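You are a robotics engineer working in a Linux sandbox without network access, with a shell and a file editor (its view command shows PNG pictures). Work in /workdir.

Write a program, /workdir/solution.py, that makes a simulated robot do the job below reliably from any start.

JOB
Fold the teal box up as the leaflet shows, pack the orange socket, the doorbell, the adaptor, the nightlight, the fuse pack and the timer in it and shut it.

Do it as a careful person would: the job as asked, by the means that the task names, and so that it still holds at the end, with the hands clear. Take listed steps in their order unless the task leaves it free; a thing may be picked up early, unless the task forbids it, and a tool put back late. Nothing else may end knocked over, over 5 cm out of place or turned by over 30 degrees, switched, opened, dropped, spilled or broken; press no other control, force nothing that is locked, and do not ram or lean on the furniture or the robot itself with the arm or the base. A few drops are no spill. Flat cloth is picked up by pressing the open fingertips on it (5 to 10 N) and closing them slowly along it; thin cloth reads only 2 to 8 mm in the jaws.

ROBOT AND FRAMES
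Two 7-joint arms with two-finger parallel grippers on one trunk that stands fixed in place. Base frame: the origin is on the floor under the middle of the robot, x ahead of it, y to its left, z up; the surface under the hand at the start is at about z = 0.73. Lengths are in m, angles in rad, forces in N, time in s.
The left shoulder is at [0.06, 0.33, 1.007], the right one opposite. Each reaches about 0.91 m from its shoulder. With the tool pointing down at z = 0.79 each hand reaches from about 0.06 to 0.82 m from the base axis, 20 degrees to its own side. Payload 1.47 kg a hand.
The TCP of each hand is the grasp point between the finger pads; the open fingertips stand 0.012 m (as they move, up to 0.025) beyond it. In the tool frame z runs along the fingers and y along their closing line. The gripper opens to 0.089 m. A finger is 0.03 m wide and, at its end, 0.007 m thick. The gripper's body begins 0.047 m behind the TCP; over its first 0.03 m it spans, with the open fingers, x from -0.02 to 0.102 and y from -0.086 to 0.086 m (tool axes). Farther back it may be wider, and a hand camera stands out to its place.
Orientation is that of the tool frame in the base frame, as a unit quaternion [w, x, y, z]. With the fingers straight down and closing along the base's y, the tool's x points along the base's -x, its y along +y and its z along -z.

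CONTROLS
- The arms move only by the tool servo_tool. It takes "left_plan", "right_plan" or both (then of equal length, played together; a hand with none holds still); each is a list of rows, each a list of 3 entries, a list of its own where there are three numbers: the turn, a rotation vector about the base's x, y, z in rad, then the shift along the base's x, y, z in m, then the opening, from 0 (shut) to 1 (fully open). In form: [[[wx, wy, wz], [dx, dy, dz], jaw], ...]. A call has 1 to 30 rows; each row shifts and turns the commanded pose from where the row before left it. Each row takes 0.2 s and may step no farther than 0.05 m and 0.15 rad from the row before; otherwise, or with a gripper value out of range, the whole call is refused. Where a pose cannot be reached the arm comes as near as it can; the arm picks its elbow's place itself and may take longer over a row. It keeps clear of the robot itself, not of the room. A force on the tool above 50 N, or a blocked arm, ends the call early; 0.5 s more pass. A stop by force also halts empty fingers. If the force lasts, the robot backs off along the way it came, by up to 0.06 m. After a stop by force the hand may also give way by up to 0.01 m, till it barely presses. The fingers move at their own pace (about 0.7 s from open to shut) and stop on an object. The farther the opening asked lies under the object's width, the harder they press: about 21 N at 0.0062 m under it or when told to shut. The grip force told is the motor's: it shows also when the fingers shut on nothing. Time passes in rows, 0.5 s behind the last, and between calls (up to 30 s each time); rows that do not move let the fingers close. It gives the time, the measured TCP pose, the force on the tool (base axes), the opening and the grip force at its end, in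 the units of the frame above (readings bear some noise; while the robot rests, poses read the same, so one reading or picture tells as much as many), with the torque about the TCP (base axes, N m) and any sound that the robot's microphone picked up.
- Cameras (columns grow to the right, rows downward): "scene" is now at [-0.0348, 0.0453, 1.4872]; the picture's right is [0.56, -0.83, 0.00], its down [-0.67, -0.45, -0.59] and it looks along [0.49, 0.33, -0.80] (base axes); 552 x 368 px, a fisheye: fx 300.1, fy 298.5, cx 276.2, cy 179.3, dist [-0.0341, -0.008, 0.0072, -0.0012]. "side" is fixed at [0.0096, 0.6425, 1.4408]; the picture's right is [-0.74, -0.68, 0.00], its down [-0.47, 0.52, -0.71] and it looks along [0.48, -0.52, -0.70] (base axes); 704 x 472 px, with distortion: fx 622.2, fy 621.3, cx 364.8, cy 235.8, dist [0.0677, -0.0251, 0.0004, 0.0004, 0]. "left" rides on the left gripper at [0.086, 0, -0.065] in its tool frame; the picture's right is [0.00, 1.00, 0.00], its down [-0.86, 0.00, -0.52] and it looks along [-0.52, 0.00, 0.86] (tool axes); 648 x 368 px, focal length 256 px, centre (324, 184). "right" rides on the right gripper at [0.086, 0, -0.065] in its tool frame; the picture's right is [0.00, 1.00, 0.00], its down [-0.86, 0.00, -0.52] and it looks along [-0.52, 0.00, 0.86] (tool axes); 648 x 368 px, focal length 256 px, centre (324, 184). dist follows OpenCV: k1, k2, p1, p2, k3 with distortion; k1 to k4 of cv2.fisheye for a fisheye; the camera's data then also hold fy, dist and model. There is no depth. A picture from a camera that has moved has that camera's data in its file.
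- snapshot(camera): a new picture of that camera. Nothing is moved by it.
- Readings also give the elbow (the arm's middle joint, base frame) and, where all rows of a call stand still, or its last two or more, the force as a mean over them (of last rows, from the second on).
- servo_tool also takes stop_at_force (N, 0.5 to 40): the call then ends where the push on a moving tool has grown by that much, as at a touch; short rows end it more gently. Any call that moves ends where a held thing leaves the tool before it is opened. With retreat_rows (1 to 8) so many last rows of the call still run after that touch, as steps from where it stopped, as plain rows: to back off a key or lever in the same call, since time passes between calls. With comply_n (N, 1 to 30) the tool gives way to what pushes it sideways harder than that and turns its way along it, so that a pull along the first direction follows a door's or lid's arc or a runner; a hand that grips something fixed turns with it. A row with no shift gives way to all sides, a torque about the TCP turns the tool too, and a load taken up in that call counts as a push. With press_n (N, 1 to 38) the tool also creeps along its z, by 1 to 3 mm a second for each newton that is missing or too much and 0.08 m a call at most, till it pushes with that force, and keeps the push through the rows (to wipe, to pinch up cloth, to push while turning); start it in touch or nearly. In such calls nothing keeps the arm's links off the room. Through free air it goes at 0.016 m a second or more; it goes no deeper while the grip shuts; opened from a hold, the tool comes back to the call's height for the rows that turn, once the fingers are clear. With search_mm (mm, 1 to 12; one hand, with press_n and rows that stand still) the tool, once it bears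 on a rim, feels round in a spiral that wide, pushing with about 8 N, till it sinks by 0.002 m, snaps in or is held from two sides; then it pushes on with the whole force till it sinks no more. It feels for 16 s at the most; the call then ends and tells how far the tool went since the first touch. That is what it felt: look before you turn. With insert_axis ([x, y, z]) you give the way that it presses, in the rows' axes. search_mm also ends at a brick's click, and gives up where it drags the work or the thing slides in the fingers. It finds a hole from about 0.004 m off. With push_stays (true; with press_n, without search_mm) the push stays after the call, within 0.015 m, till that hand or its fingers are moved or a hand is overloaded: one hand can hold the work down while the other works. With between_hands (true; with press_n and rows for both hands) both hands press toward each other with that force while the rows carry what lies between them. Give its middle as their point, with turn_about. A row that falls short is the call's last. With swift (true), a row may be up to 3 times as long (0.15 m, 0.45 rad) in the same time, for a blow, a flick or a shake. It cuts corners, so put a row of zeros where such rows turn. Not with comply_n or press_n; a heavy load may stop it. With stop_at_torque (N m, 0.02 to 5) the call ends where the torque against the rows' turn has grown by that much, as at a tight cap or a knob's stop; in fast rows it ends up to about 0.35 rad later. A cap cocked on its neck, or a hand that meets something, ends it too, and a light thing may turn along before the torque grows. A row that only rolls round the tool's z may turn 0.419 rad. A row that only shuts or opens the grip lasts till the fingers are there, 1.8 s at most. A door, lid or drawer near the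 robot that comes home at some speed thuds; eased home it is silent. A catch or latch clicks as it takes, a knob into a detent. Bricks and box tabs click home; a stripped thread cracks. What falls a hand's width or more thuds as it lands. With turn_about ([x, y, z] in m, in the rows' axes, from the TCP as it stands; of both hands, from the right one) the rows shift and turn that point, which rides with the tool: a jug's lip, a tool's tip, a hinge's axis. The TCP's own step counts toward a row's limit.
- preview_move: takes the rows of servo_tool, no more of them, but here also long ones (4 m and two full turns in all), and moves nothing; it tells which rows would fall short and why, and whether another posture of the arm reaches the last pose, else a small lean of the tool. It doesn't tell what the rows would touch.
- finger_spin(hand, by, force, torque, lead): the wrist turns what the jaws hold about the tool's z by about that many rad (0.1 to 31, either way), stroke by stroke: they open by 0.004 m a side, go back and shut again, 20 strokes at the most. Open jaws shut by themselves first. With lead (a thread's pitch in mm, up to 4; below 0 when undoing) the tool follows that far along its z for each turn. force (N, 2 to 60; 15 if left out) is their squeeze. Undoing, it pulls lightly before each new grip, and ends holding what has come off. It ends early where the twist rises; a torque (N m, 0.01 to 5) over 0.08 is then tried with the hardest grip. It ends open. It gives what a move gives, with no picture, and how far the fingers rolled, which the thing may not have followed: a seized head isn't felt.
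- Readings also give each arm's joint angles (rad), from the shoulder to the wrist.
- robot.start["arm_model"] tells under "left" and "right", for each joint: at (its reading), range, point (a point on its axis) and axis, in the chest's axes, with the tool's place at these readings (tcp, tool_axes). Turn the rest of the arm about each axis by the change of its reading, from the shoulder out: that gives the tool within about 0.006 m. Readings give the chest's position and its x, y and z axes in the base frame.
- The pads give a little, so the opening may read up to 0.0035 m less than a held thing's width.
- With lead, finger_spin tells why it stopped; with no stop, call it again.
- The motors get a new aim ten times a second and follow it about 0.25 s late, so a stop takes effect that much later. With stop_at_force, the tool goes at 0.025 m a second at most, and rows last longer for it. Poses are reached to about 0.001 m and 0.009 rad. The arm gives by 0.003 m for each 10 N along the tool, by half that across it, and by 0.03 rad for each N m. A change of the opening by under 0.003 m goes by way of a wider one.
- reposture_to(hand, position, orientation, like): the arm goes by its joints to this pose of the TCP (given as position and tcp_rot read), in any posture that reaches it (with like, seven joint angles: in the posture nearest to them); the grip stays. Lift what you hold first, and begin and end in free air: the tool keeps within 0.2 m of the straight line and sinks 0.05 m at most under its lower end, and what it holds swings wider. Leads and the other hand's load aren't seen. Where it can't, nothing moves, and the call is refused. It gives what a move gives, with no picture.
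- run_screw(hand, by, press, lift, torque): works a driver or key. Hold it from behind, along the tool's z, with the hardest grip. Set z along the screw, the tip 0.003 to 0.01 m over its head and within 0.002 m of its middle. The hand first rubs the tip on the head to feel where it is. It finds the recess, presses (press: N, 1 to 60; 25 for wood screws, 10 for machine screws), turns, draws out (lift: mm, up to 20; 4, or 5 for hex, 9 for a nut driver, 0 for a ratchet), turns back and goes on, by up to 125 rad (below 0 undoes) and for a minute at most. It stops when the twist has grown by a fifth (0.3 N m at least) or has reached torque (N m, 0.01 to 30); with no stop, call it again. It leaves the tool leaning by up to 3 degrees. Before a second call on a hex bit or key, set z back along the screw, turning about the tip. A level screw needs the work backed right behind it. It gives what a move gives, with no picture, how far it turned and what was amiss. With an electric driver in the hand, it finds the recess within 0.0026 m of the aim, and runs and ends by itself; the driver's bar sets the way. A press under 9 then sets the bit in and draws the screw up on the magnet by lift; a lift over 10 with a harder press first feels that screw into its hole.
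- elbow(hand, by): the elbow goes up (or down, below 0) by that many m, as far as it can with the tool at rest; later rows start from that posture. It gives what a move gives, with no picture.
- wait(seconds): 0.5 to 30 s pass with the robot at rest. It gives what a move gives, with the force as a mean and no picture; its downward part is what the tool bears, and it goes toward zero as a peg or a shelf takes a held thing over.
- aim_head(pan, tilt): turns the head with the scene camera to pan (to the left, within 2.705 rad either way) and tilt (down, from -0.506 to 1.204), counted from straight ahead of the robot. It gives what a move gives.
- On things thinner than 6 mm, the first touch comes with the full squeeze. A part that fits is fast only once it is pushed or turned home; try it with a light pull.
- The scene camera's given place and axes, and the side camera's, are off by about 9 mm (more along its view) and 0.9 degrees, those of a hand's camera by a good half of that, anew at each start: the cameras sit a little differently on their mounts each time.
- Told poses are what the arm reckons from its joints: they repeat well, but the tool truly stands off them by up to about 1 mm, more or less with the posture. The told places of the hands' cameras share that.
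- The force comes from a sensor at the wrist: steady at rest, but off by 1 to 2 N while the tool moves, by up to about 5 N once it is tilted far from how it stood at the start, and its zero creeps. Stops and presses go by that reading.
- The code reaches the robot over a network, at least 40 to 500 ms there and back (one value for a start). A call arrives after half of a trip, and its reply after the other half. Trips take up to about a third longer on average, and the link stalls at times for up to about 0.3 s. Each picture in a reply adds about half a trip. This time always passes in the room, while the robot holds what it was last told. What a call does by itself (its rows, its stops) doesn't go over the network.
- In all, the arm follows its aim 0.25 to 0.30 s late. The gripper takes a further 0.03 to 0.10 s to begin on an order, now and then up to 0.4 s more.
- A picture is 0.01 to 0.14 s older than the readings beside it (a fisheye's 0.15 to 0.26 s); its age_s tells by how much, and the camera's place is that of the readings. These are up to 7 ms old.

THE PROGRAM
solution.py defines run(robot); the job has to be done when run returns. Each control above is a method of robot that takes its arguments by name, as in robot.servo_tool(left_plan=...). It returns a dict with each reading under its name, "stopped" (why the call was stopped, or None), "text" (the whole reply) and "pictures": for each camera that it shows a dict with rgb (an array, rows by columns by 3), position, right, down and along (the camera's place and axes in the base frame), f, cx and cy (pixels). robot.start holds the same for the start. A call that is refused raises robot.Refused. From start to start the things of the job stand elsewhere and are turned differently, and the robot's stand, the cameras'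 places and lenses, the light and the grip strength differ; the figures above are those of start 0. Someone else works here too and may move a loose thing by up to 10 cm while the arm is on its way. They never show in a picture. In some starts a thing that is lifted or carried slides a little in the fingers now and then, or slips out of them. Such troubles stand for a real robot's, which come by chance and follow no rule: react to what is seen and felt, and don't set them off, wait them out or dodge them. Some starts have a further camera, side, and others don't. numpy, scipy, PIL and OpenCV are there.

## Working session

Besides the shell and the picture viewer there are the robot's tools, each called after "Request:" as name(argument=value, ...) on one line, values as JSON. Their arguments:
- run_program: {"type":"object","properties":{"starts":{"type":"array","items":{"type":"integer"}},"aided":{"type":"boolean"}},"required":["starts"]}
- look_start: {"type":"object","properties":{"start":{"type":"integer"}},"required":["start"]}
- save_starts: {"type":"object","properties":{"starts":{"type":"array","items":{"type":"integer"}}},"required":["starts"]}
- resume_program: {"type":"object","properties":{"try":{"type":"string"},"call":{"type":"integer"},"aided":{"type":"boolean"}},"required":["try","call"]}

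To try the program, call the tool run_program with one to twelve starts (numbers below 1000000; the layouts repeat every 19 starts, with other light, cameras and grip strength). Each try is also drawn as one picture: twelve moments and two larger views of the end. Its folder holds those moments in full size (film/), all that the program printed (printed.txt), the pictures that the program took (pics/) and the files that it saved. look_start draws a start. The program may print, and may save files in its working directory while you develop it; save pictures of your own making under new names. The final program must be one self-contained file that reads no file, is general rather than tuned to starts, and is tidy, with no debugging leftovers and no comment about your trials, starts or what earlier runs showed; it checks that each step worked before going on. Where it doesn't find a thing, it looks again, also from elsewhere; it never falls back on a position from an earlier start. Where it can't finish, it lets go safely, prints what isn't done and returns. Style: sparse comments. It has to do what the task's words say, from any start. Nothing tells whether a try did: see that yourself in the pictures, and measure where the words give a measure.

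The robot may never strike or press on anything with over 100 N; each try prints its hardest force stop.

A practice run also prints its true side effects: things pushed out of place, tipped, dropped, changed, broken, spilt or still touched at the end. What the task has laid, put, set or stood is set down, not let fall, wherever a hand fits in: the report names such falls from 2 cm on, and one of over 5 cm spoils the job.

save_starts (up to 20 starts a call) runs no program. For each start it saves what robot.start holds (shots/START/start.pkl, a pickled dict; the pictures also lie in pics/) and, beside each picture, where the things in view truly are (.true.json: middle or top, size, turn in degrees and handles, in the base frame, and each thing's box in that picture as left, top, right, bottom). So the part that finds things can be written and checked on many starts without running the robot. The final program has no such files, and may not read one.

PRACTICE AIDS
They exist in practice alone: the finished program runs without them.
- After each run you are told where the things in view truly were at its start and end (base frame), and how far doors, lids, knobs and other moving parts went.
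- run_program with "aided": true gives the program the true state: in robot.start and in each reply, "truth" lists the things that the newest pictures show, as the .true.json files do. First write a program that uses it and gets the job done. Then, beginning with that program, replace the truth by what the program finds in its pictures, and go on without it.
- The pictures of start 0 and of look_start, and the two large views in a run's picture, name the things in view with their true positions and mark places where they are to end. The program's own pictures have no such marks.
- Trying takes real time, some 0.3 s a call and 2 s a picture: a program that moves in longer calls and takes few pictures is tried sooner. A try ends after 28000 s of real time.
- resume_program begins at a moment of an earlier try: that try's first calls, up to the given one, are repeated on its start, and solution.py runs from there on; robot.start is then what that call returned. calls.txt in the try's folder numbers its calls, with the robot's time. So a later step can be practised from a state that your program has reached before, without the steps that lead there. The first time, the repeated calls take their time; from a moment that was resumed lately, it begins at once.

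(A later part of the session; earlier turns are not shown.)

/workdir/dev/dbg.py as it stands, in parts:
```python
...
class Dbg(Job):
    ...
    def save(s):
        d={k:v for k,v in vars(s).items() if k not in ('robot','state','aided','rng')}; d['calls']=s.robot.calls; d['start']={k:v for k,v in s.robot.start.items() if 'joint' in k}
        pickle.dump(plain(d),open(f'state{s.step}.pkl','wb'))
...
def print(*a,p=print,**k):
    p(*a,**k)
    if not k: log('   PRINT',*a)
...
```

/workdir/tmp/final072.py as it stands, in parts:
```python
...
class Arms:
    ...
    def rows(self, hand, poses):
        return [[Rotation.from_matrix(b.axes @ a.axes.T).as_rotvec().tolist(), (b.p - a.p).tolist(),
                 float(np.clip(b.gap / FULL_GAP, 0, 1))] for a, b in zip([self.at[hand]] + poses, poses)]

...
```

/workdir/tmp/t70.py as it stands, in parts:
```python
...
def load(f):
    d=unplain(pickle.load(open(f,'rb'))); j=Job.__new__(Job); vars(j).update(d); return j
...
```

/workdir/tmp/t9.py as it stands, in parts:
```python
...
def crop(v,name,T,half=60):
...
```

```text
truly, at the start (base frame, m): teal box middle [0.452, -0.196, 0.731], turned -163.0 degrees; orange socket middle [0.392, 0.067, 0.74], turned 91.0 degrees; teal box inside top [0.452, -0.198, 0.733], turned -163.0 degrees; doorbell middle [0.519, 0.03, 0.74], turned 76.0 degrees; adaptor middle [0.522, 0.115, 0.74], turned -139.0 degrees; nightlight middle [0.309, 0.106, 0.74], turned 179.0 degrees; fuse pack middle [0.646, 0.147, 0.74], turned 70.0 degrees; timer middle [0.631, -0.033, 0.74], turned -97.0 degrees; teal box inner wall middle [0.406, -0.049, 0.731], turned to -0.0 degrees (shut 90.0, open 0.0); teal box front wall middle [0.423, -0.102, 0.731], turned to -0.0 degrees (shut 90.0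, open 0.0); teal box wall top middle [0.415, -0.075, 0.731], turned to -0.0 degrees (shut 90.0, open 0.0); teal box left front ear middle [0.533, -0.066, 0.731], turned to -0.0 degrees (shut 90.0, open 0.0); teal box right side middle [0.341, -0.23, 0.731], turned to 0.0 degrees (shut 90.0, open 0.0); teal box right front ear middle [0.312, -0.135, 0.731], turned to -0.0 degrees (shut 90.0, open 0.0); teal box left side middle [0.563, -0.162, 0.731], turned to 0.0 degrees (shut 90.0, open 0.0); teal box back wall middle [0.481, -0.29, 0.731], turned to -0.0 degrees (shut 90.0, open 0.0)
truly, at the end (base frame, m): teal box middle [0.373, 0.0, 0.731], turned -90.0 degrees; orange socket middle [0.424, -0.036, 0.743], turned -90.0 degrees; teal box inside top [0.375, 0.0, 0.733], turned -90.0 degrees; doorbell middle [0.332, -0.006, 0.743], turned -90.0 degrees; adaptor middle [0.368, -0.054, 0.743], turned -180.0 degrees; nightlight middle [0.424, 0.052, 0.743], turned -180.0 degrees; fuse pack middle [0.374, -0.005, 0.743], turned -90.0 degrees; timer middle [0.364, 0.046, 0.743], turned 0.0 degrees; teal box left lid wing middle [0.377, 0.088, 0.762], turned to 87.8 degrees (shut 90.0, open 0.0); teal box right lid wing middle [0.378, -0.087, 0.762], turned to 87.7 degrees (shut 90.0, open 0.0); teal box left side middle [0.373, 0.092, 0.756], turned to 89.4 degrees (shut 90.0, open 0.0); teal box right side middle [0.374, -0.092, 0.756], turned to 89.2 degrees (shut 90.0, open 0.0); teal box left back ear middle [0.444, 0.065, 0.756], turned to 89.4 degrees (shut 90.0, open 0.0); teal box right back ear middle [0.445, -0.063, 0.756], turned to 89.4 degrees (shut 90.0, open 0.0); teal box left front ear middle [0.302, 0.062, 0.756], turned to 89.6 degrees (shut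 90.0, open 0.0); teal box right front ear middle [0.303, -0.063, 0.756], turned to 89.6 degrees (shut 90.0, open 0.0)
truly, parts that move: teal box inner wall turns from 90 (shut) to 0 (open) degrees: -0 at the start, -0 to 108.8 on the way, 94.1 at the end; teal box front wall turns from 90 (shut) to 0 (open) degrees: -0 at the start, -0 to 90.9 on the way, 89.4 at the end; teal box wall top turns from 90 (shut) to 0 (open) degrees: -0 at the start, -0.1 to 97.7 on the way, 85.1 at the end; teal box left front ear turns from 90 (shut) to 0 (open) degrees: -0 at the start, -1.6 to 145.2 on the way, 89.6 at the end; teal box right side turns from 90 (shut) to 0 (open) degrees: 0 at the start, 0 to 136.6 on the way, 89.2 at the end; teal box right front ear turns from 90 (shut) to 0 (open) degrees: -0 at the start, -3 to 146.1 on the way, 89.6 at the end; teal box left side turns from 90 (shut) to 0 (open) degrees: 0 at the start, 0 to 135.6 on the way, 89.4 at the end; teal box back wall turns from 90 (shut) to 0 (open) degrees: -0 at the start, -0.5 to 90.5 on the way, 87.4 at the end
The box is folded, packed and shut.

start 156: the program ran to its end; ended at 1325 s after 511 calls; force stops 0; side effects: none; picture: runs/072_start156/film.png
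truly, at the start (base frame, m): teal box middle [0.539, -0.127, 0.731], turned 147.0 degrees; orange socket middle [0.551, 0.262, 0.74], turned -50.0 degrees; teal box inside top [0.538, -0.128, 0.733], turned 147.0 degrees; doorbell middle [0.409, 0.042, 0.74], turned -148.0 degrees; adaptor middle [0.755, 0.212, 0.74], turned 138.0 degrees; nightlight middle [0.673, 0.072, 0.74], turned 28.0 degrees; fuse pack middle [0.562, 0.126, 0.74], turned -159.0 degrees; timer middle [0.472, 0.143, 0.74], turned 2.0 degrees; teal box right back ear middle [0.388, -0.145, 0.731], turned to 0.0 degrees (shut 90.0, open 0.0); teal box back wall middle [0.484, -0.209, 0.731], turned to -0.0 degrees (shut 90.0, open 0.0); teal box right lid wing middle [0.343, -0.232, 0.731], turned to 0.0 degrees (shut 90.0, open 0.0); teal box right side middle [0.442, -0.063, 0.731], turned to 0.0 degrees (shut 90.0, open 0.0); teal box lid middle [0.433, -0.288, 0.731], turned to -0.0 degrees (shut 90.0, open 0.0); teal box left back ear middle [0.582, -0.273, 0.731], turned to 0.0 degrees (shut 90.0, open 0.0); teal box right front ear middle [0.497, 0.02, 0.731], turned to -0.0 degrees (shut 90.0, open 0.0); teal box lid flap middle [0.384, -0.362, 0.731], turned to 0.0 degrees (shut 90.0, open 0.0)
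truly, at the end (base frame, m): teal box middle [0.417, 0.001, 0.731], turned -91.0 degrees; orange socket middle [0.466, -0.034, 0.743], turned 89.0 degrees; teal box inside top [0.418, 0.001, 0.733], turned -91.0 degrees; doorbell middle [0.372, -0.002, 0.743], turned -91.0 degrees; adaptor middle [0.409, -0.054, 0.743], turned 179.0 degrees; nightlight middle [0.468, 0.049, 0.743], turned 179.0 degrees; fuse pack middle [0.416, -0.004, 0.743], turned -91.0 degrees; timer middle [0.407, 0.051, 0.743], turned -1.0 degrees; teal box left lid wing middle [0.422, 0.088, 0.762], turned to 87.8 degrees (shut 90.0, open 0.0); teal box right lid wing middle [0.419, -0.087, 0.762], turned to 87.7 degrees (shut 90.0, open 0.0); teal box left side middle [0.418, 0.093, 0.756], turned to 89.5 degrees (shut 90.0, open 0.0); teal box right side middle [0.415, -0.091, 0.756], turned to 89.2 degrees (shut 90.0, open 0.0); teal box left back ear middle [0.489, 0.064, 0.756], turned to 89.4 degrees (shut 90.0, open 0.0); teal box right back ear middle [0.486, -0.065, 0.756], turned to 89.4 degrees (shut 90.0, open 0.0); teal box left front ear middle [0.347, 0.064, 0.756], turned to 89.6 degrees (shut 90.0, open 0.0); teal box right front ear middle [0.345, -0.061, 0.756], turned to 89.6 degrees (shut 90.0, open 0.0)
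truly, parts that move: teal box right back ear turns from 90 (shut) to 0 (open) degrees: 0 at the start, -4 to 158.8 on the way, 89.4 at the end; teal box back wall turns from 90 (shut) to 0 (open) degrees: -0 at the start, -0.3 to 90.5 on the way, 87.4 at the end; teal box right lid wing turns from 90 (shut) to 0 (open) degrees: 0 at the start, -0.6 to 107.3 on the way, 87.7 at the end; teal box right side turns from 90 (shut) to 0 (open) degrees: 0 at the start, 0 to 137.3 on the way, 89.2 at the end; teal box lid turns from 90 (shut) to 0 (open) degrees: -0 at the start, -0.3 to 92.3 on the way, 92.3 at the end; teal box left back ear turns from 90 (shut) to 0 (open) degrees: 0 at the start, -1.7 to 160.2 on the way, 89.4 at the end; teal box right front ear turns from 90 (shut) to 0 (open) degrees: -0 at the start, -3.9 to 146.2 on the way, 89.6 at the end; teal box lid flap turns from 90 (shut) to 0 (open) degrees: 0 at the start, -0.3 to 115.5 on the way, 87.3 at the end
Trouble while trying to fold and lock the front wall: the tray has slid in the jaws
The box is folded, packed and shut.

start 157: the program ran to its end; ended at 1297 s after 503 calls; force stops 0; side effects: none; picture: runs/072_start157/film.png
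truly, at the start (base frame, m): teal box middle [0.459, -0.228, 0.731], turned -148.0 degrees; orange socket middle [0.62, 0.209, 0.74], turned 11.0 degrees; teal box inside top [0.46, -0.229, 0.733], turned -148.0 degrees; doorbell middle [0.399, 0.097, 0.74], turned -127.0 degrees; adaptor middle [0.619, 0.091, 0.74], turned 102.0 degrees; nightlight middle [0.35, -0.037, 0.74], turned -87.0 degrees; fuse pack middle [0.483, 0.017, 0.74], turned -74.0 degrees; timer middle [0.612, 0.003, 0.74], turned 32.0 degrees; teal box front wall middle [0.406, -0.144, 0.731], turned to -0.0 degrees (shut 90.0, open 0.0); teal box wall top middle [0.391, -0.121, 0.731], turned to -0.0 degrees (shut 90.0, open 0.0); teal box inner wall middle [0.377, -0.097, 0.731], turned to -0.0 degrees (shut 90.0, open 0.0); teal box right side middle [0.36, -0.29, 0.731], turned to 0.0 degrees (shut 90.0, open 0.0); teal box right front ear middle [0.307, -0.205, 0.731], turned to -0.0 degrees (shut 90.0, open 0.0); teal box left side middle [0.557, -0.166, 0.731], turned to 0.0 degrees (shut 90.0, open 0.0); teal box left front ear middle [0.504, -0.081, 0.731], turned to -0.0 degrees (shut 90.0, open 0.0); teal box back wall middle [0.511, -0.311, 0.731], turned to -0.0 degrees (shut 90.0, open 0.0)
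truly, at the end (base frame, m): teal box middle [0.372, 0.002, 0.731], turned -90.0 degrees; orange socket middle [0.423, -0.035, 0.743], turned 90.0 degrees; teal box inside top [0.374, 0.002, 0.733], turned -90.0 degrees; doorbell middle [0.328, -0.004, 0.743], turned -90.0 degrees; adaptor middle [0.367, -0.052, 0.743], turned -180.0 degrees; nightlight middle [0.424, 0.05, 0.743], turned -180.0 degrees; fuse pack middle [0.376, -0.003, 0.743], turned 90.0 degrees; timer middle [0.362, 0.053, 0.743], turned 0.0 degrees; teal box left lid wing middle [0.376, 0.09, 0.762], turned to 87.7 degrees (shut 90.0, open 0.0); teal box right lid wing middle [0.376, -0.086, 0.762], turned to 87.7 degrees (shut 90.0, open 0.0); teal box left side middle [0.372, 0.094, 0.756], turned to 89.2 degrees (shut 90.0, open 0.0); teal box right side middle [0.372, -0.09, 0.756], turned to 89.2 degrees (shut 90.0, open 0.0); teal box left back ear middle [0.443, 0.066, 0.756], turned to 89.4 degrees (shut 90.0, open 0.0); teal box left front ear middle [0.301, 0.065, 0.756], turned to 89.6 degrees (shut 90.0, open 0.0); teal box right back ear middle [0.443, -0.063, 0.756], turned to 89.5 degrees (shut 90.0, open 0.0); teal box right front ear middle [0.301, -0.061, 0.756], turned to 89.6 degrees (shut 90.0, open 0.0)
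truly, parts that move: teal box front wall turns from 90 (shut) to 0 (open) degrees: -0 at the start, -0 to 90.8 on the way, 89.4 at the end; teal box wall top turns from 90 (shut) to 0 (open) degrees: -0 at the start, -0 to 97.5 on the way, 84.4 at the end; teal box inner wall turns from 90 (shut) to 0 (open) degrees: -0 at the start, -0 to 108.7 on the way, 94.7 at the end; teal box right side turns from 90 (shut) to 0 (open) degrees: 0 at the start, 0 to 137.3 on the way, 89.2 at the end; teal box right front ear turns from 90 (shut) to 0 (open) degrees: -0 at the start, -3.8 to 147.4 on the way, 89.6 at the end; teal box left side turns from 90 (shut) to 0 (open) degrees: 0 at the start, 0 to 136.5 on the way, 89.2 at the end; teal box left front ear turns from 90 (shut) to 0 (open) degrees: -0 at the start, -2.7 to 146 on the way, 89.6 at the end; teal box back wall turns from 90 (shut) to 0 (open) degrees: -0 at the start, -0.6 to 90.5 on the way, 87.4 at the end
The box is folded, packed and shut.

start 158: the program ran to its end; ended at 1152 s after 486 calls; force stops 0; side effects: none; picture: runs/072_start158/film.png
truly, at the start (base frame, m): teal box middle [0.382, -0.167, 0.731], turned 179.0 degrees; orange socket middle [0.26, 0.193, 0.74], turned -70.0 degrees; teal box inside top [0.382, -0.169, 0.733], turned 179.0 degrees; doorbell middle [0.545, 0.19, 0.74], turned 46.0 degrees; adaptor middle [0.508, 0.034, 0.74], turned 57.0 degrees; nightlight middle [0.356, 0.257, 0.74], turned 153.0 degrees; fuse pack middle [0.456, 0.155, 0.74], turned -68.0 degrees; timer middle [0.368, 0.155, 0.74], turned 133.0 degrees; teal box left front ear middle [0.501, -0.07, 0.731], turned to -0.0 degrees (shut 90.0, open 0.0); teal box front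 wall middle [0.385, -0.068, 0.731], turned to -0.0 degrees (shut 90.0, open 0.0); teal box left side middle [0.499, -0.17, 0.731], turned to 0.0 degrees (shut 90.0, open 0.0); teal box wall top middle [0.386, -0.04, 0.731], turned to -0.0 degrees (shut 90.0, open 0.0); teal box inner wall middle [0.386, -0.013, 0.731], turned to -0.0 degrees (shut 90.0, open 0.0); teal box left back ear middle [0.496, -0.268, 0.731], turned to 0.0 degrees (shut 90.0, open 0.0); box leaflet middle [0.714, -0.131, 0.863], turned -105.0 degrees; teal box back wall middle [0.38, -0.266, 0.731], turned to -0.0 degrees (shut 90.0, open 0.0)
truly, at the end (base frame, m): teal box middle [0.362, 0.0, 0.731], turned -90.0 degrees; orange socket middle [0.412, -0.035, 0.743], turned 90.0 degrees; teal box inside top [0.364, 0.0, 0.733], turned -90.0 degrees; doorbell middle [0.321, -0.005, 0.743], turned -89.0 degrees; adaptor middle [0.356, -0.055, 0.743], turned -180.0 degrees; nightlight middle [0.413, 0.049, 0.743], turned -179.0 degrees; fuse pack middle [0.363, -0.004, 0.743], turned -89.0 degrees; timer middle [0.352, 0.049, 0.743], turned 1.0 degrees; teal box left lid wing middle [0.366, 0.088, 0.762], turned to 87.7 degrees (shut 90.0, open 0.0); teal box right lid wing middle [0.367, -0.087, 0.762], turned to 87.7 degrees (shut 90.0, open 0.0); teal box left side middle [0.361, 0.092, 0.756], turned to 89.3 degrees (shut 90.0, open 0.0); teal box right side middle [0.363, -0.091, 0.756], turned to 89.3 degrees (shut 90.0, open 0.0); teal box left back ear middle [0.433, 0.065, 0.756], turned to 89.4 degrees (shut 90.0, open 0.0); teal box right back ear middle [0.434, -0.063, 0.756], turned to 89.7 degrees (shut 90.0, open 0.0); teal box left front ear middle [0.291, 0.062, 0.756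], turned to 89.6 degrees (shut 90.0, open 0.0); teal box right front ear middle [0.292, -0.063, 0.756], turned to 89.6 degrees (shut 90.0, open 0.0)
truly, parts that move: teal box left front ear turns from 90 (shut) to 0 (open) degrees: -0 at the start, -1.1 to 147.2 on the way, 89.6 at the end; teal box front wall turns from 90 (shut) to 0 (open) degrees: -0 at the start, -0 to 90.9 on the way, 89.4 at the end; teal box left side turns from 90 (shut) to 0 (open) degrees: 0 at the start, 0 to 135.2 on the way, 89.3 at the end; teal box wall top turns from 90 (shut) to 0 (open) degrees: -0 at the start, -0.1 to 97.4 on the way, 83.1 at the end; teal box inner wall turns from 90 (shut) to 0 (open) degrees: -0 at the start, -0 to 108.9 on the way, 96 at the end; teal box left back ear turns from 90 (shut) to 0 (open) degrees: 0 at the start, -1.1 to 157.9 on the way, 89.4 at the end; teal box back wall turns from 90 (shut) to 0 (open) degrees: -0 at the start, -0.4 to 90.5 on the way, 87.4 at the end; teal box right side turns from 90 (shut) to 0 (open) degrees: 0 at the start, 0 to 137.6 on the way, 89.3 at the end
The box is folded, packed and shut.

start 161: the program ran to its end; ended at 959 s after 413 calls; force stops 0; side effects: none; picture: runs/072_start161/film.png
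truly, at the start (base frame, m): teal box middle [0.422, -0.035, 0.731], turned -175.0 degrees; orange socket middle [0.419, 0.262, 0.74], turned -180.0 degrees; teal box inside top [0.422, -0.037, 0.733], turned -175.0 degrees; doorbell middle [0.429, 0.384, 0.74], turned -91.0 degrees; adaptor middle [0.618, 0.311, 0.74], turned -179.0 degrees; nightlight middle [0.321, 0.336, 0.74], turned 120.0 degrees; fuse pack middle [0.469, 0.206, 0.74], turned -88.0 degrees; timer middle [0.543, 0.212, 0.74], turned 88.0 degrees; teal box left side middle [0.538, -0.025, 0.731], turned to 0.0 degrees (shut 90.0, open 0.0); teal box front wall middle [0.413, 0.063, 0.731], turned to -0.0 degrees (shut 90.0, open 0.0); teal box left front ear middle [0.529, 0.075, 0.731], turned to -0.0 degrees (shut 90.0, open 0.0); teal box back wall middle [0.431, -0.133, 0.731], turned to -0.0 degrees (shut 90.0, open 0.0); teal box wall top middle [0.411, 0.091, 0.731], turned to -0.0 degrees (shut 90.0, open 0.0); teal box left back ear middle [0.546, -0.122, 0.731], turned to 0.0 degrees (shut 90.0, open 0.0); teal box inner wall middle [0.408, 0.118, 0.731], turned to -0.0 degrees (shut 90.0, open 0.0); teal box right side middle [0.306, -0.045, 0.731], turned to 0.0 degrees (shut 90.0, open 0.0)
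truly, at the end (base frame, m): teal box middle [0.373, 0.001, 0.731], turned -90.0 degrees; orange socket middle [0.424, -0.033, 0.743], turned -91.0 degrees; teal box inside top [0.375, 0.001, 0.733], turned -90.0 degrees; doorbell middle [0.328, -0.001, 0.743], turned -90.0 degrees; adaptor middle [0.367, -0.052, 0.743], turned 179.0 degrees; nightlight middle [0.424, 0.05, 0.743], turned 180.0 degrees; fuse pack middle [0.374, -0.002, 0.743], turned 90.0 degrees; timer middle [0.362, 0.052, 0.743], turned -1.0 degrees; teal box left lid wing middle [0.377, 0.089, 0.762], turned to 87.8 degrees (shut 90.0, open 0.0); teal box right lid wing middle [0.377, -0.086, 0.762], turned to 87.7 degrees (shut 90.0, open 0.0); teal box left side middle [0.373, 0.093, 0.756], turned to 89.6 degrees (shut 90.0, open 0.0); teal box right side middle [0.373, -0.09, 0.756], turned to 89.2 degrees (shut 90.0, open 0.0); teal box left back ear middle [0.444, 0.066, 0.756], turned to 89.4 degrees (shut 90.0, open 0.0); teal box right back ear middle [0.444, -0.063, 0.756], turned to 89.5 degrees (shut 90.0, open 0.0); teal box left front ear middle [0.302, 0.064, 0.756], turned to 89.6 degrees (shut 90.0, open 0.0); teal box right front ear middle [0.302, -0.061, 0.756], turned to 89.6 degrees (shut 90.0, open 0.0)
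truly, parts that move: teal box left side turns from 90 (shut) to 0 (open) degrees: 0 at the start, 0 to 136 on the way, 89.6 at the end; teal box front wall turns from 90 (shut) to 0 (open) degrees: -0 at the start, -0 to 90.6 on the way, 89.4 at the end; teal box left front ear turns from 90 (shut) to 0 (open) degrees: -0 at the start, -2.1 to 143.8 on the way, 89.6 at the end; teal box back wall turns from 90 (shut) to 0 (open) degrees: -0 at the start, -0.4 to 90.4 on the way, 87.4 at the end; teal box wall top turns from 90 (shut) to 0 (open) degrees: -0 at the start, -0 to 97.5 on the way, 83.9 at the end; teal box left back ear turns from 90 (shut) to 0 (open) degrees: 0 at the start, -2.2 to 160.6 on the way, 89.4 at the end; teal box inner wall turns from 90 (shut) to 0 (open) degrees: -0 at the start, -0 to 109.1 on the way, 95.2 at the end; teal box right side turns from 90 (shut) to 0 (open) degrees: 0 at the start, 0 to 136.7 on the way, 89.2 at the end
The box is folded, packed and shut.

start 162: the program ran to its end; ended at 1066 s after 463 calls; force stops 0; side effects: none; picture: runs/072_start162/film.png
truly, at the start (base frame, m): teal box middle [0.503, -0.128, 0.731], turned 173.0 degrees; orange socket middle [0.591, 0.26, 0.74], turned -87.0 degrees; teal box inside top [0.503, -0.13, 0.733], turned 173.0 degrees; doorbell middle [0.399, 0.191, 0.74], turned -49.0 degrees; adaptor middle [0.675, 0.129, 0.74], turned -55.0 degrees; nightlight middle [0.5, 0.157, 0.74], turned 149.0 degrees; fuse pack middle [0.524, 0.28, 0.74], turned 18.0 degrees; timer middle [0.578, 0.112, 0.74], turned -17.0 degrees; teal box right side middle [0.388, -0.115, 0.731], turned to 0.0 degrees (shut 90.0, open 0.0); teal box right back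 ear middle [0.377, -0.212, 0.731], turned to 0.0 degrees (shut 90.0, open 0.0); teal box back wall middle [0.492, -0.226, 0.731], turned to -0.0 degrees (shut 90.0, open 0.0); teal box front wall middle [0.514, -0.03, 0.731], turned to -0.0 degrees (shut 90.0, open 0.0); teal box right front ear middle [0.399, -0.015, 0.731], turned to -0.0 degrees (shut 90.0, open 0.0); teal box wall top middle [0.518, -0.002, 0.731], turned to -0.0 degrees (shut 90.0, open 0.0); teal box left side middle [0.618, -0.141, 0.731], turned to 0.0 degrees (shut 90.0, open 0.0); teal box inner wall middle [0.521, 0.025, 0.731], turned to -0.0 degrees (shut 90.0, open 0.0)
truly, at the end (base frame, m): teal box middle [0.376, 0.001, 0.731], turned -90.0 degrees; orange socket middle [0.426, -0.033, 0.743], turned 90.0 degrees; teal box inside top [0.378, 0.001, 0.733], turned -90.0 degrees; doorbell middle [0.337, -0.003, 0.743], turned -90.0 degrees; adaptor middle [0.37, -0.052, 0.743], turned -180.0 degrees; nightlight middle [0.427, 0.049, 0.743], turned -180.0 degrees; fuse pack middle [0.379, -0.002, 0.743], turned 90.0 degrees; timer middle [0.368, 0.054, 0.743], turned 0.0 degrees; teal box left lid wing middle [0.38, 0.089, 0.762], turned to 87.8 degrees (shut 90.0, open 0.0); teal box right lid wing middle [0.38, -0.086, 0.762], turned to 87.7 degrees (shut 90.0, open 0.0); teal box left side middle [0.376, 0.093, 0.756], turned to 89.6 degrees (shut 90.0, open 0.0); teal box right side middle [0.376, -0.091, 0.756], turned to 89.2 degrees (shut 90.0, open 0.0); teal box left back ear middle [0.447, 0.066, 0.756], turned to 89.4 degrees (shut 90.0, open 0.0); teal box right back ear middle [0.447, -0.063, 0.756], turned to 89.5 degrees (shut 90.0, open 0.0); teal box right front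 ear middle [0.305, -0.062, 0.756], turned to 89.6 degrees (shut 90.0, open 0.0); teal box left front ear middle [0.305, 0.063, 0.756], turned to 89.6 degrees (shut 90.0, open 0.0)
truly, parts that move: teal box right side turns from 90 (shut) to 0 (open) degrees: 0 at the start, 0 to 136.2 on the way, 89.2 at the end; teal box right back ear turns from 90 (shut) to 0 (open) degrees: 0 at the start, -2.5 to 161.4 on the way, 89.5 at the end; teal box back wall turns from 90 (shut) to 0 (open) degrees: -0 at the start, -0.3 to 90.5 on the way, 87.4 at the end; teal box front wall turns from 90 (shut) to 0 (open) degrees: -0 at the start, -0 to 90.9 on the way, 89.4 at the end; teal box right front ear turns from 90 (shut) to 0 (open) degrees: -0 at the start, -2.4 to 146.5 on the way, 89.6 at the end; teal box wall top turns from 90 (shut) to 0 (open) degrees: -0 at the start, -0 to 98 on the way, 84.6 at the end; teal box left side turns from 90 (shut) to 0 (open) degrees: 0 at the start, 0 to 135.5 on the way, 89.6 at the end; teal box inner wall turns from 90 (shut) to 0 (open) degrees: -0 at the start, -0 to 109.1 on the way, 94.5 at the end
The box is folded, packed and shut.

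start 163: the program ran to its end; ended at 1065 s after 475 calls; force stops 0; side effects: none; picture: runs/072_start163/film.png
truly, at the start (base frame, m): teal box middle [0.6, -0.181, 0.731], turned -177.0 degrees; orange socket middle [0.415, 0.0, 0.74], turned 177.0 degrees; teal box inside top [0.6, -0.183, 0.733], turned -177.0 degrees; doorbell middle [0.386, 0.141, 0.74], turned -140.0 degrees; adaptor middle [0.507, 0.117, 0.74], turned -179.0 degrees; nightlight middle [0.564, 0.226, 0.74], turned 164.0 degrees; fuse pack middle [0.462, 0.248, 0.74], turned -18.0 degrees; timer middle [0.645, 0.088, 0.74], turned 168.0 degrees; teal box right side middle [0.484, -0.186, 0.731], turned to 0.0 degrees (shut 90.0, open 0.0); teal box right front ear middle [0.48, -0.087, 0.731], turned to -0.0 degrees (shut 90.0, open 0.0); teal box right back ear middle [0.489, -0.285, 0.731], turned to 0.0 degrees (shut 90.0, open 0.0); teal box front wall middle [0.596, -0.082, 0.731], turned to -0.0 degrees (shut 90.0, open 0.0); teal box wall top middle [0.594, -0.055, 0.731], turned to -0.0 degrees (shut 90.0, open 0.0); teal box inner wall middle [0.593, -0.027, 0.731], turned to -0.0 degrees (shut 90.0, open 0.0); teal box back wall middle [0.605, -0.28, 0.731], turned to -0.0 degrees (shut 90.0, open 0.0); teal box right lid wing middle [0.504, -0.381, 0.731], turned to 0.0 degrees (shut 90.0, open 0.0)
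truly, at the end (base frame, m): teal box middle [0.373, -0.001, 0.731], turned -91.0 degrees; orange socket middle [0.423, -0.035, 0.743], turned 89.0 degrees; teal box inside top [0.375, -0.001, 0.733], turned -91.0 degrees; doorbell middle [0.33, -0.006, 0.743], turned -91.0 degrees; adaptor middle [0.366, -0.055, 0.743], turned 179.0 degrees; nightlight middle [0.425, 0.049, 0.743], turned 179.0 degrees; fuse pack middle [0.374, -0.005, 0.743], turned 89.0 degrees; timer middle [0.364, 0.047, 0.743], turned -1.0 degrees; teal box left lid wing middle [0.378, 0.087, 0.762], turned to 87.8 degrees (shut 90.0, open 0.0); teal box right lid wing middle [0.376, -0.089, 0.762], turned to 87.7 degrees (shut 90.0, open 0.0); teal box left side middle [0.374, 0.091, 0.756], turned to 89.6 degrees (shut 90.0, open 0.0); teal box right side middle [0.372, -0.093, 0.756], turned to 89.2 degrees (shut 90.0, open 0.0); teal box left back ear middle [0.444, 0.063, 0.756], turned to 89.7 degrees (shut 90.0, open 0.0); teal box right back ear middle [0.443, -0.066, 0.756], turned to 89.7 degrees (shut 90.0, open 0.0); teal box right front ear middle [0.301, -0.063, 0.756], turned to 89.6 degrees (shut 90.0, open 0.0); teal box left front ear middle [0.303, 0.062, 0.756], turned to 89.6 degrees (shut 90.0, open 0.0)
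truly, parts that move: teal box right side turns from 90 (shut) to 0 (open) degrees: 0 at the start, 0 to 135.5 on the way, 89.2 at the end; teal box right front ear turns from 90 (shut) to 0 (open) degrees: -0 at the start, -1.4 to 146.2 on the way, 89.6 at the end; teal box right back ear turns from 90 (shut) to 0 (open) degrees: 0 at the start, -1.5 to 161 on the way, 89.7 at the end; teal box front wall turns from 90 (shut) to 0 (open) degrees: -0 at the start, -0 to 90.8 on the way, 89.4 at the end; teal box wall top turns from 90 (shut) to 0 (open) degrees: -0 at the start, -0 to 97.6 on the way, 84.8 at the end; teal box inner wall turns from 90 (shut) to 0 (open) degrees: -0 at the start, -0 to 109.6 on the way, 94.4 at the end; teal box back wall turns from 90 (shut) to 0 (open) degrees: -0 at the start, -0.3 to 90.5 on the way, 87.4 at the end; teal box right lid wing turns from 90 (shut) to 0 (open) degrees: 0 at the start, -0.3 to 107.8 on the way, 87.7 at the end
The box is folded, packed and shut.

start 164: the program ran to its end; ended at 1097 s after 482 calls; force stops 0; side effects: none; picture: runs/072_start164/film.png
truly, at the start (base frame, m): teal box middle [0.525, -0.052, 0.731], turned -143.0 degrees; orange socket middle [0.406, 0.305, 0.74], turned 152.0 degrees; teal box inside top [0.526, -0.054, 0.733], turned -143.0 degrees; doorbell middle [0.426, 0.188, 0.74], turned 75.0 degrees; adaptor middle [0.531, 0.188, 0.74], turned -94.0 degrees; nightlight middle [0.677, 0.277, 0.74], turned 83.0 degrees; fuse pack middle [0.506, 0.318, 0.74], turned -30.0 degrees; timer middle [0.634, 0.158, 0.74], turned -35.0 degrees; teal box right front ear middle [0.372, -0.044, 0.731], turned to -0.0 degrees (shut 90.0, open 0.0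); teal box right side middle [0.432, -0.123, 0.731], turned to 0.0 degrees (shut 90.0, open 0.0); teal box front wall middle [0.465, 0.026, 0.731], turned to -0.0 degrees (shut 90.0, open 0.0); teal box wall top middle [0.448, 0.048, 0.731], turned to -0.0 degrees (shut 90.0, open 0.0); teal box inner wall middle [0.431, 0.07, 0.731], turned to -0.0 degrees (shut 90.0, open 0.0); teal box right back ear middle [0.492, -0.201, 0.731], turned to 0.0 degrees (shut 90.0, open 0.0); teal box left front ear middle [0.556, 0.098, 0.731], turned to -0.0 degrees (shut 90.0, open 0.0); teal box back wall middle [0.585, -0.131, 0.731], turned to -0.0 degrees (shut 90.0, open 0.0)
truly, at the end (base frame, m): teal box middle [0.375, 0.001, 0.731], turned -90.0 degrees; orange socket middle [0.424, -0.034, 0.743], turned 89.0 degrees; teal box inside top [0.377, 0.001, 0.733], turned -90.0 degrees; doorbell middle [0.331, -0.003, 0.743], turned -91.0 degrees; adaptor middle [0.366, -0.055, 0.743], turned 180.0 degrees; nightlight middle [0.425, 0.05, 0.743], turned 179.0 degrees; fuse pack middle [0.374, -0.003, 0.743], turned 90.0 degrees; timer middle [0.364, 0.051, 0.743], turned 0.0 degrees; teal box right lid wing middle [0.378, -0.086, 0.762], turned to 87.7 degrees (shut 90.0, open 0.0); teal box left lid wing middle [0.38, 0.089, 0.762], turned to 87.7 degrees (shut 90.0, open 0.0); teal box right side middle [0.374, -0.09, 0.756], turned to 89.2 degrees (shut 90.0, open 0.0); teal box left side middle [0.376, 0.093, 0.756], turned to 89.2 degrees (shut 90.0, open 0.0); teal box right back ear middle [0.446, -0.064, 0.756], turned to 89.5 degrees (shut 90.0, open 0.0); teal box left back ear middle [0.447, 0.065, 0.756], turned to 89.4 degrees (shut 90.0, open 0.0); teal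 box right front ear middle [0.304, -0.061, 0.756], turned to 89.6 degrees (shut 90.0, open 0.0); teal box left front ear middle [0.305, 0.065, 0.756], turned to 89.6 degrees (shut 90.0, open 0.0)
truly, parts that move: teal box right front ear turns from 90 (shut) to 0 (open) degrees: -0 at the start, -3.8 to 147.5 on the way, 89.6 at the end; teal box right side turns from 90 (shut) to 0 (open) degrees: 0 at the start, 0 to 137.3 on the way, 89.2 at the end; teal box front wall turns from 90 (shut) to 0 (open) degrees: -0 at the start, -0 to 91 on the way, 89.4 at the end; teal box wall top turns from 90 (shut) to 0 (open) degrees: -0 at the start, -0.1 to 97.1 on the way, 83.9 at the end; teal box inner wall turns from 90 (shut) to 0 (open) degrees: -0 at the start, -0 to 109.4 on the way, 95.2 at the end; teal box right back ear turns from 90 (shut) to 0 (open) degrees: 0 at the start, -4 to 160.7 on the way, 89.5 at the end; teal box left front ear turns from 90 (shut) to 0 (open) degrees: -0 at the start, -1.5 to 147.7 on the way, 89.6 at the end; teal box back wall turns from 90 (shut) to 0 (open) degrees: -0 at the start, -0.5 to 90.5 on the way, 87.4 at the end
The box is folded, packed and shut.

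start 165: the program ran to its end; ended at 1255 s after 579 calls; force stops 0; side effects: none; picture: runs/072_start165/film.png
truly, at the start (base frame, m): teal box middle [0.41, -0.159, 0.732], turned -157.0 degrees; orange socket middle [0.334, 0.068, 0.74], turned -52.0 degrees; teal box inside top [0.411, -0.16, 0.733], turned -157.0 degrees; doorbell middle [0.49, 0.074, 0.74], turned -61.0 degrees; adaptor middle [0.481, 0.16, 0.74], turned -17.0 degrees; nightlight middle [0.54, 0.254, 0.74], turned -79.0 degrees; fuse pack middle [0.382, 0.199, 0.74], turned 5.0 degrees; timer middle [0.576, 0.052, 0.74], turned 31.0 degrees; teal box left side middle [0.517, -0.114, 0.732], turned to -0.0 degrees (shut 90.0, open 0.0); teal box front wall middle [0.372, -0.068, 0.732], turned to -0.0 degrees (shut 90.0, open 0.0); teal box back wall middle [0.448, -0.25, 0.732], turned to -0.1 degrees (shut 90.0, open 0.0); teal box left back ear middle [0.555, -0.205, 0.732], turned to -0.0 degrees (shut 90.0, open 0.0); teal box wall top middle [0.361, -0.042, 0.732], turned to 0.0 degrees (shut 90.0, open 0.0); teal box left front ear middle [0.479, -0.022, 0.732], turned to -0.0 degrees (shut 90.0, open 0.0); teal box right side middle [0.303, -0.203, 0.732], turned to -0.0 degrees (shut 90.0, open 0.0); teal box inner wall middle [0.351, -0.017, 0.732], turned to 0.0 degrees (shut 90.0, open 0.0)
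truly, at the end (base frame, m): teal box middle [0.325, -0.002, 0.731], turned -89.0 degrees; orange socket middle [0.376, -0.036, 0.743], turned -89.0 degrees; teal box inside top [0.327, -0.002, 0.733], turned -89.0 degrees; doorbell middle [0.281, -0.009, 0.743], turned -89.0 degrees; adaptor middle [0.32, -0.057, 0.743], turned -179.0 degrees; nightlight middle [0.375, 0.047, 0.743], turned 180.0 degrees; fuse pack middle [0.323, -0.008, 0.743], turned 91.0 degrees; timer middle [0.313, 0.046, 0.743], turned 1.0 degrees; teal box left lid wing middle [0.328, 0.086, 0.762], turned to 87.8 degrees (shut 90.0, open 0.0); teal box right lid wing middle [0.331, -0.089, 0.762], turned to 87.7 degrees (shut 90.0, open 0.0); teal box left side middle [0.324, 0.09, 0.756], turned to 89.5 degrees (shut 90.0, open 0.0); teal box right side middle [0.327, -0.094, 0.756], turned to 89.2 degrees (shut 90.0, open 0.0); teal box left back ear middle [0.395, 0.063, 0.756], turned to 89.4 degrees (shut 90.0, open 0.0); teal box right back ear middle [0.397, -0.065, 0.756], turned to 89.5 degrees (shut 90.0, open 0.0); teal box left front ear middle [0.253, 0.06, 0.756], turned to 89.6 degrees (shut 90.0, open 0.0); teal box right front ear middle [0.255, -0.065, 0.756], turned to 89.6 degrees (shut 90.0, open 0.0)
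truly, parts that move: teal box left side turns from 90 (shut) to 0 (open) degrees: -0 at the start, -0 to 135.2 on the way, 89.5 at the end; teal box front wall turns from 90 (shut) to 0 (open) degrees: -0 at the start, -0.1 to 90.9 on the way, 89.4 at the end; teal box back wall turns from 90 (shut) to 0 (open) degrees: -0.1 at the start, -0.9 to 90.5 on the way, 87.4 at the end; teal box left back ear turns from 90 (shut) to 0 (open) degrees: -0 at the start, -1.2 to 159.3 on the way, 89.4 at the end; teal box wall top turns from 90 (shut) to 0 (open) degrees: 0 at the start, 0 to 97.7 on the way, 85.9 at the end; teal box left front ear turns from 90 (shut) to 0 (open) degrees: -0 at the start, -1.2 to 145.2 on the way, 89.6 at the end; teal box right side turns from 90 (shut) to 0 (open) degrees: -0 at the start, -0 to 137 on the way, 89.2 at the end; teal box inner wall turns from 90 (shut) to 0 (open) degrees: 0 at the start, 0 to 108.9 on the way, 93.2 at the end
The box is folded, packed and shut.
```

```bash
cd /workdir && ls runs/072_start152 && head -5 runs/072_start152/calls.txt | cut -c1-200 && python3 - <<'EOF'
import pickle,glob,os
r='runs/072_start152'
for f in glob.glob(r+'/*.pkl'):
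    d=pickle.load(open(f,'rb')); print(f,type(d),len(d))
    x=d[5] if isinstance(d,list) else d
    print(type(x), list(x.keys()) if isinstance(x,dict) else [type(y) for y in x])
EOF
```

```text
calls.txt
film
film.png
pics
printed.txt
solution.py
1 3.6 s servo_tool
2 7.3 s servo_tool
3 10.9 s servo_tool
4 11.8 s servo_tool
5 11.9 s snapshot
```

View /workdir/runs/072_start165/film.png

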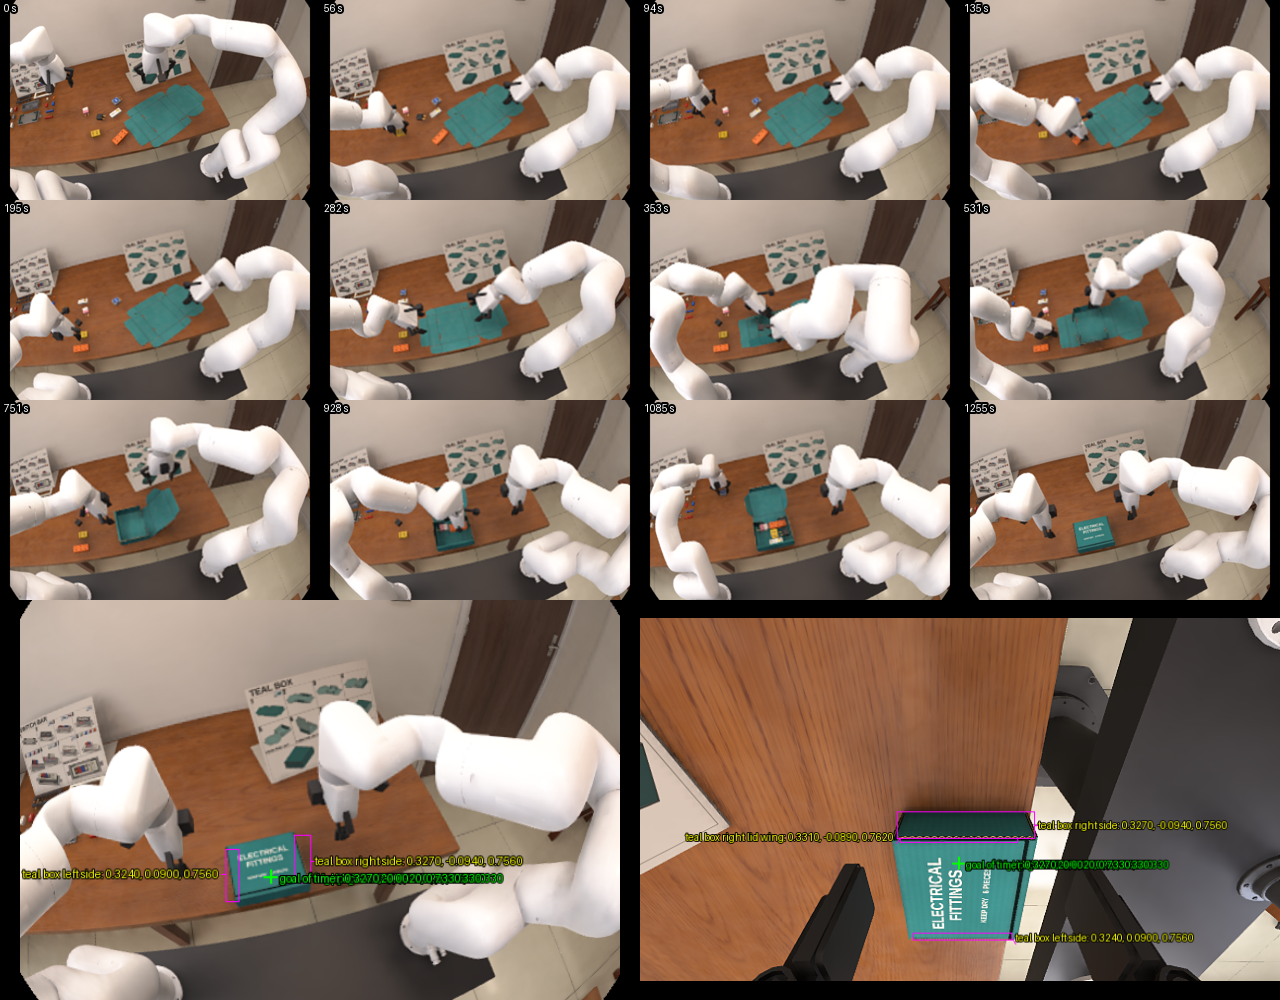

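```bash
cd /workdir && ls runs/072_start152/film runs/072_start152/pics | head -40 | tr '\n' ' '; python3 - <<'EOF'
import glob,json,os,numpy as np
from PIL import Image, ImageDraw
runs=sorted(glob.glob('runs/072_start*'))
W=Image.new('RGB',(4*400,3*400))
for k,r in enumerate(runs):
    im=Image.open(r+'/film.png').convert('RGB')
    w,h=im.size
    a=im.crop((0,h*6//10,w//2,h)).resize((320,200)); b=im.crop((w//2,h*6//10,w,h)).resize((320,200))
    W.paste(a,((k%4)*400,(k//4)*400)); W.paste(b,((k%4)*400,(k//4)*400+200))
    ImageDraw.Draw(W).text(((k%4)*400+325,(k//4)*400+5),r[-3:],fill='white')
W.save('tmp/end072.png')
f=sorted(glob.glob(runs[0]+'/pics/*.json'))
print(len(f), json.load(open(f[3])))
EOF
```

```text
runs/072_start152/film: 00_0s.png 01_48s.png 02_85s.png 03_108s.png 04_151s.png 05_244s.png 06_348s.png 07_512s.png 08_708s.png 09_828s.png 10_975s.png 11_1114s.png  runs/072_start152/pics: 000_left.json 000_left.png 000_right.json 000_right.png 000_scene.json 000_scene.png 000_side.json 000_side.png 006_left.json 006_left.png 007_right.json 007_right.png 011_left.json 011_left.png 012_right.json 012_right.png 016_left.json 016_left.png 017_right.json 017_right.png 025_left.json 025_left.png 026_right.json 026_right.png 029_left.json 100 {'position': [0.8447, 0.3068, 1.5555], 'right': [-0.4046, 0.9145, 0.0], 'down': [0.7372, 0.3262, -0.5917], 'along': [-0.5411, -0.2394, -0.8062], 'f': 521.4, 'cx': 364.8, 'cy': 235.8, 'fy': 520.7, 'dist': [0.0677, -0.0251, 0.0004, 0.0004, 0], 'model': 'radial', 'age_s': 0.038}
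```

View /workdir/tmp/end072.png

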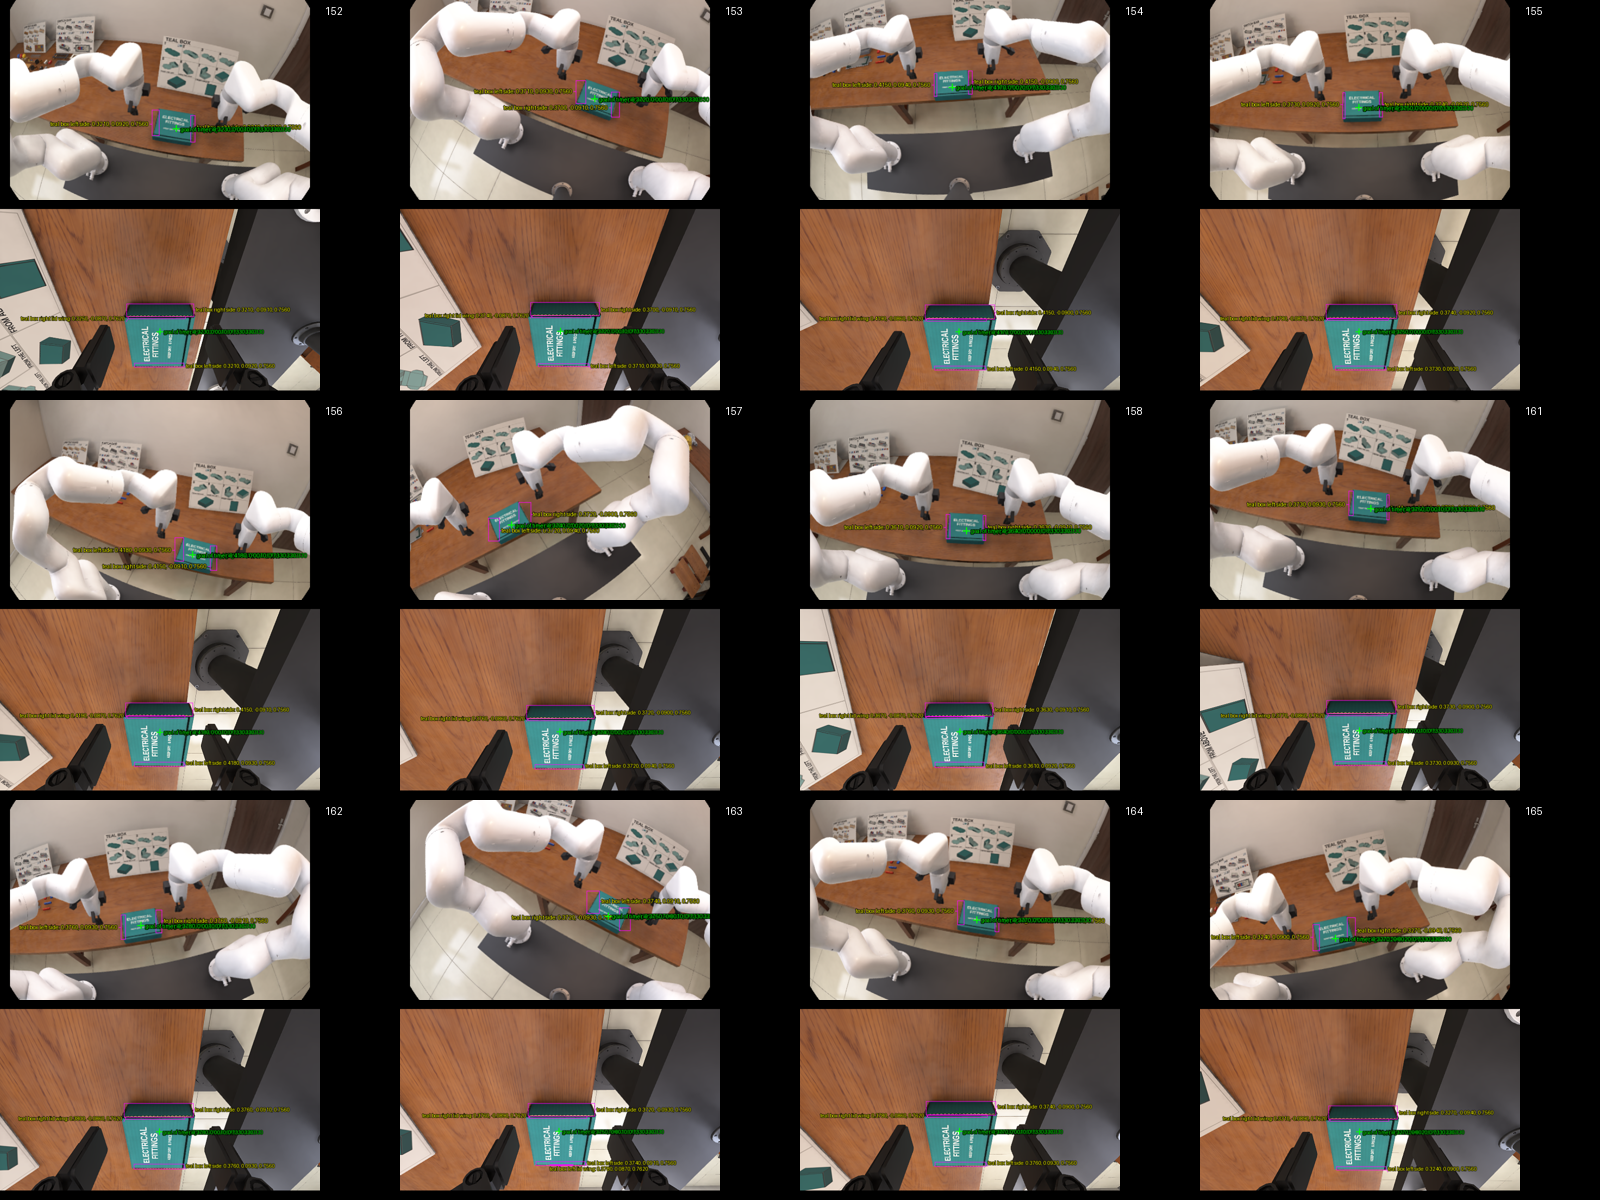

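```bash
cd /workdir && python3 - <<'EOF'
import glob,json,os,numpy as np
def triples(r):
    out=[]; rows=[]
    for f in sorted(glob.glob(r+'/pics/*_left.json'), key=lambda f:int(os.path.basename(f).split('_')[0])):
        j=json.load(open(f)); n=int(os.path.basename(f).split('_')[0])
        R,D,A=(np.array(j[k]) for k in ('right','down','along'))
        x=-0.857*D-0.515*A; z=-0.515*D+0.857*A
        tcp=np.array(j['position'])-0.086*x+0.065*z
        rows.append((n,tcp,np.degrees(np.arctan2(x[1],x[0])),z[2]))
    for a,b in zip(rows,rows[1:]):
        d=abs((a[2]-b[2]+180)%360-180)
        if np.linalg.norm(a[1]-b[1])<0.03 and abs(d-80)<3 and a[3]<-0.99: out.append((a[0],b[0],a[1].round(2).tolist()))
    return len(rows),out
for r in sorted(glob.glob('runs/072_start*')+glob.glob('runs/071_start*')):
    n,o=triples(r); print(r,n,[(a,p) for a,b,p in o])
EOF
grep -v -E "servo_tool$|snapshot$|elbow$|wait$|reposture_to$" runs/072_start165/calls.txt | head
```

```text
runs/071_start142 50 []
runs/071_start143 66 [(424, [0.38, 0.19, 0.88]), (427, [0.37, 0.19, 0.88])]
runs/071_start144 69 [(453, [0.36, 0.2, 0.88]), (455, [0.36, 0.2, 0.88])]
runs/071_start145 55 []
runs/071_start146 71 [(402, [0.34, 0.35, 0.88]), (404, [0.34, 0.35, 0.88]), (468, [0.42, 0.24, 0.88]), (470, [0.42, 0.24, 0.88])]
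runs/071_start147 63 []
runs/071_start148 59 []
runs/071_start149 69 [(367, [0.35, 0.17, 0.88]), (369, [0.35, 0.17, 0.88]), (492, [0.35, 0.2, 0.88]), (495, [0.35, 0.2, 0.88])]
runs/071_start150 62 []
runs/071_start151 56 []
runs/071_start159 50 []
runs/071_start160 61 []
runs/072_start152 66 [(427, [0.36, 0.22, 0.88]), (431, [0.36, 0.22, 0.88]), (496, [0.3, 0.18, 0.88]), (499, [0.3, 0.18, 0.88])]
runs/072_start153 53 []
runs/072_start154 62 []
runs/072_start155 67 [(397, [0.37, 0.2, 0.88]), (399, [0.37, 0.2, 0.88])]
runs/072_start156 67 []
runs/072_start157 65 []
runs/072_start158 62 []
runs/072_start161 50 []
runs/072_start162 59 []
runs/072_start163 62 []
runs/072_start164 60 []
runs/072_start165 77 [(101, [0.3, 0.19, 0.88]), (105, [0.3, 0.19, 0.88]), (112, [0.32, 0.13, 0.9]), (114, [0.32, 0.13, 0.9]), (135, [0.31, 0.29, 0.88]), (138, [0.31, 0.29, 0.88]), (545, [0.32, 0.19, 0.88]), (547, [0.31, 0.19, 0.88])]
```

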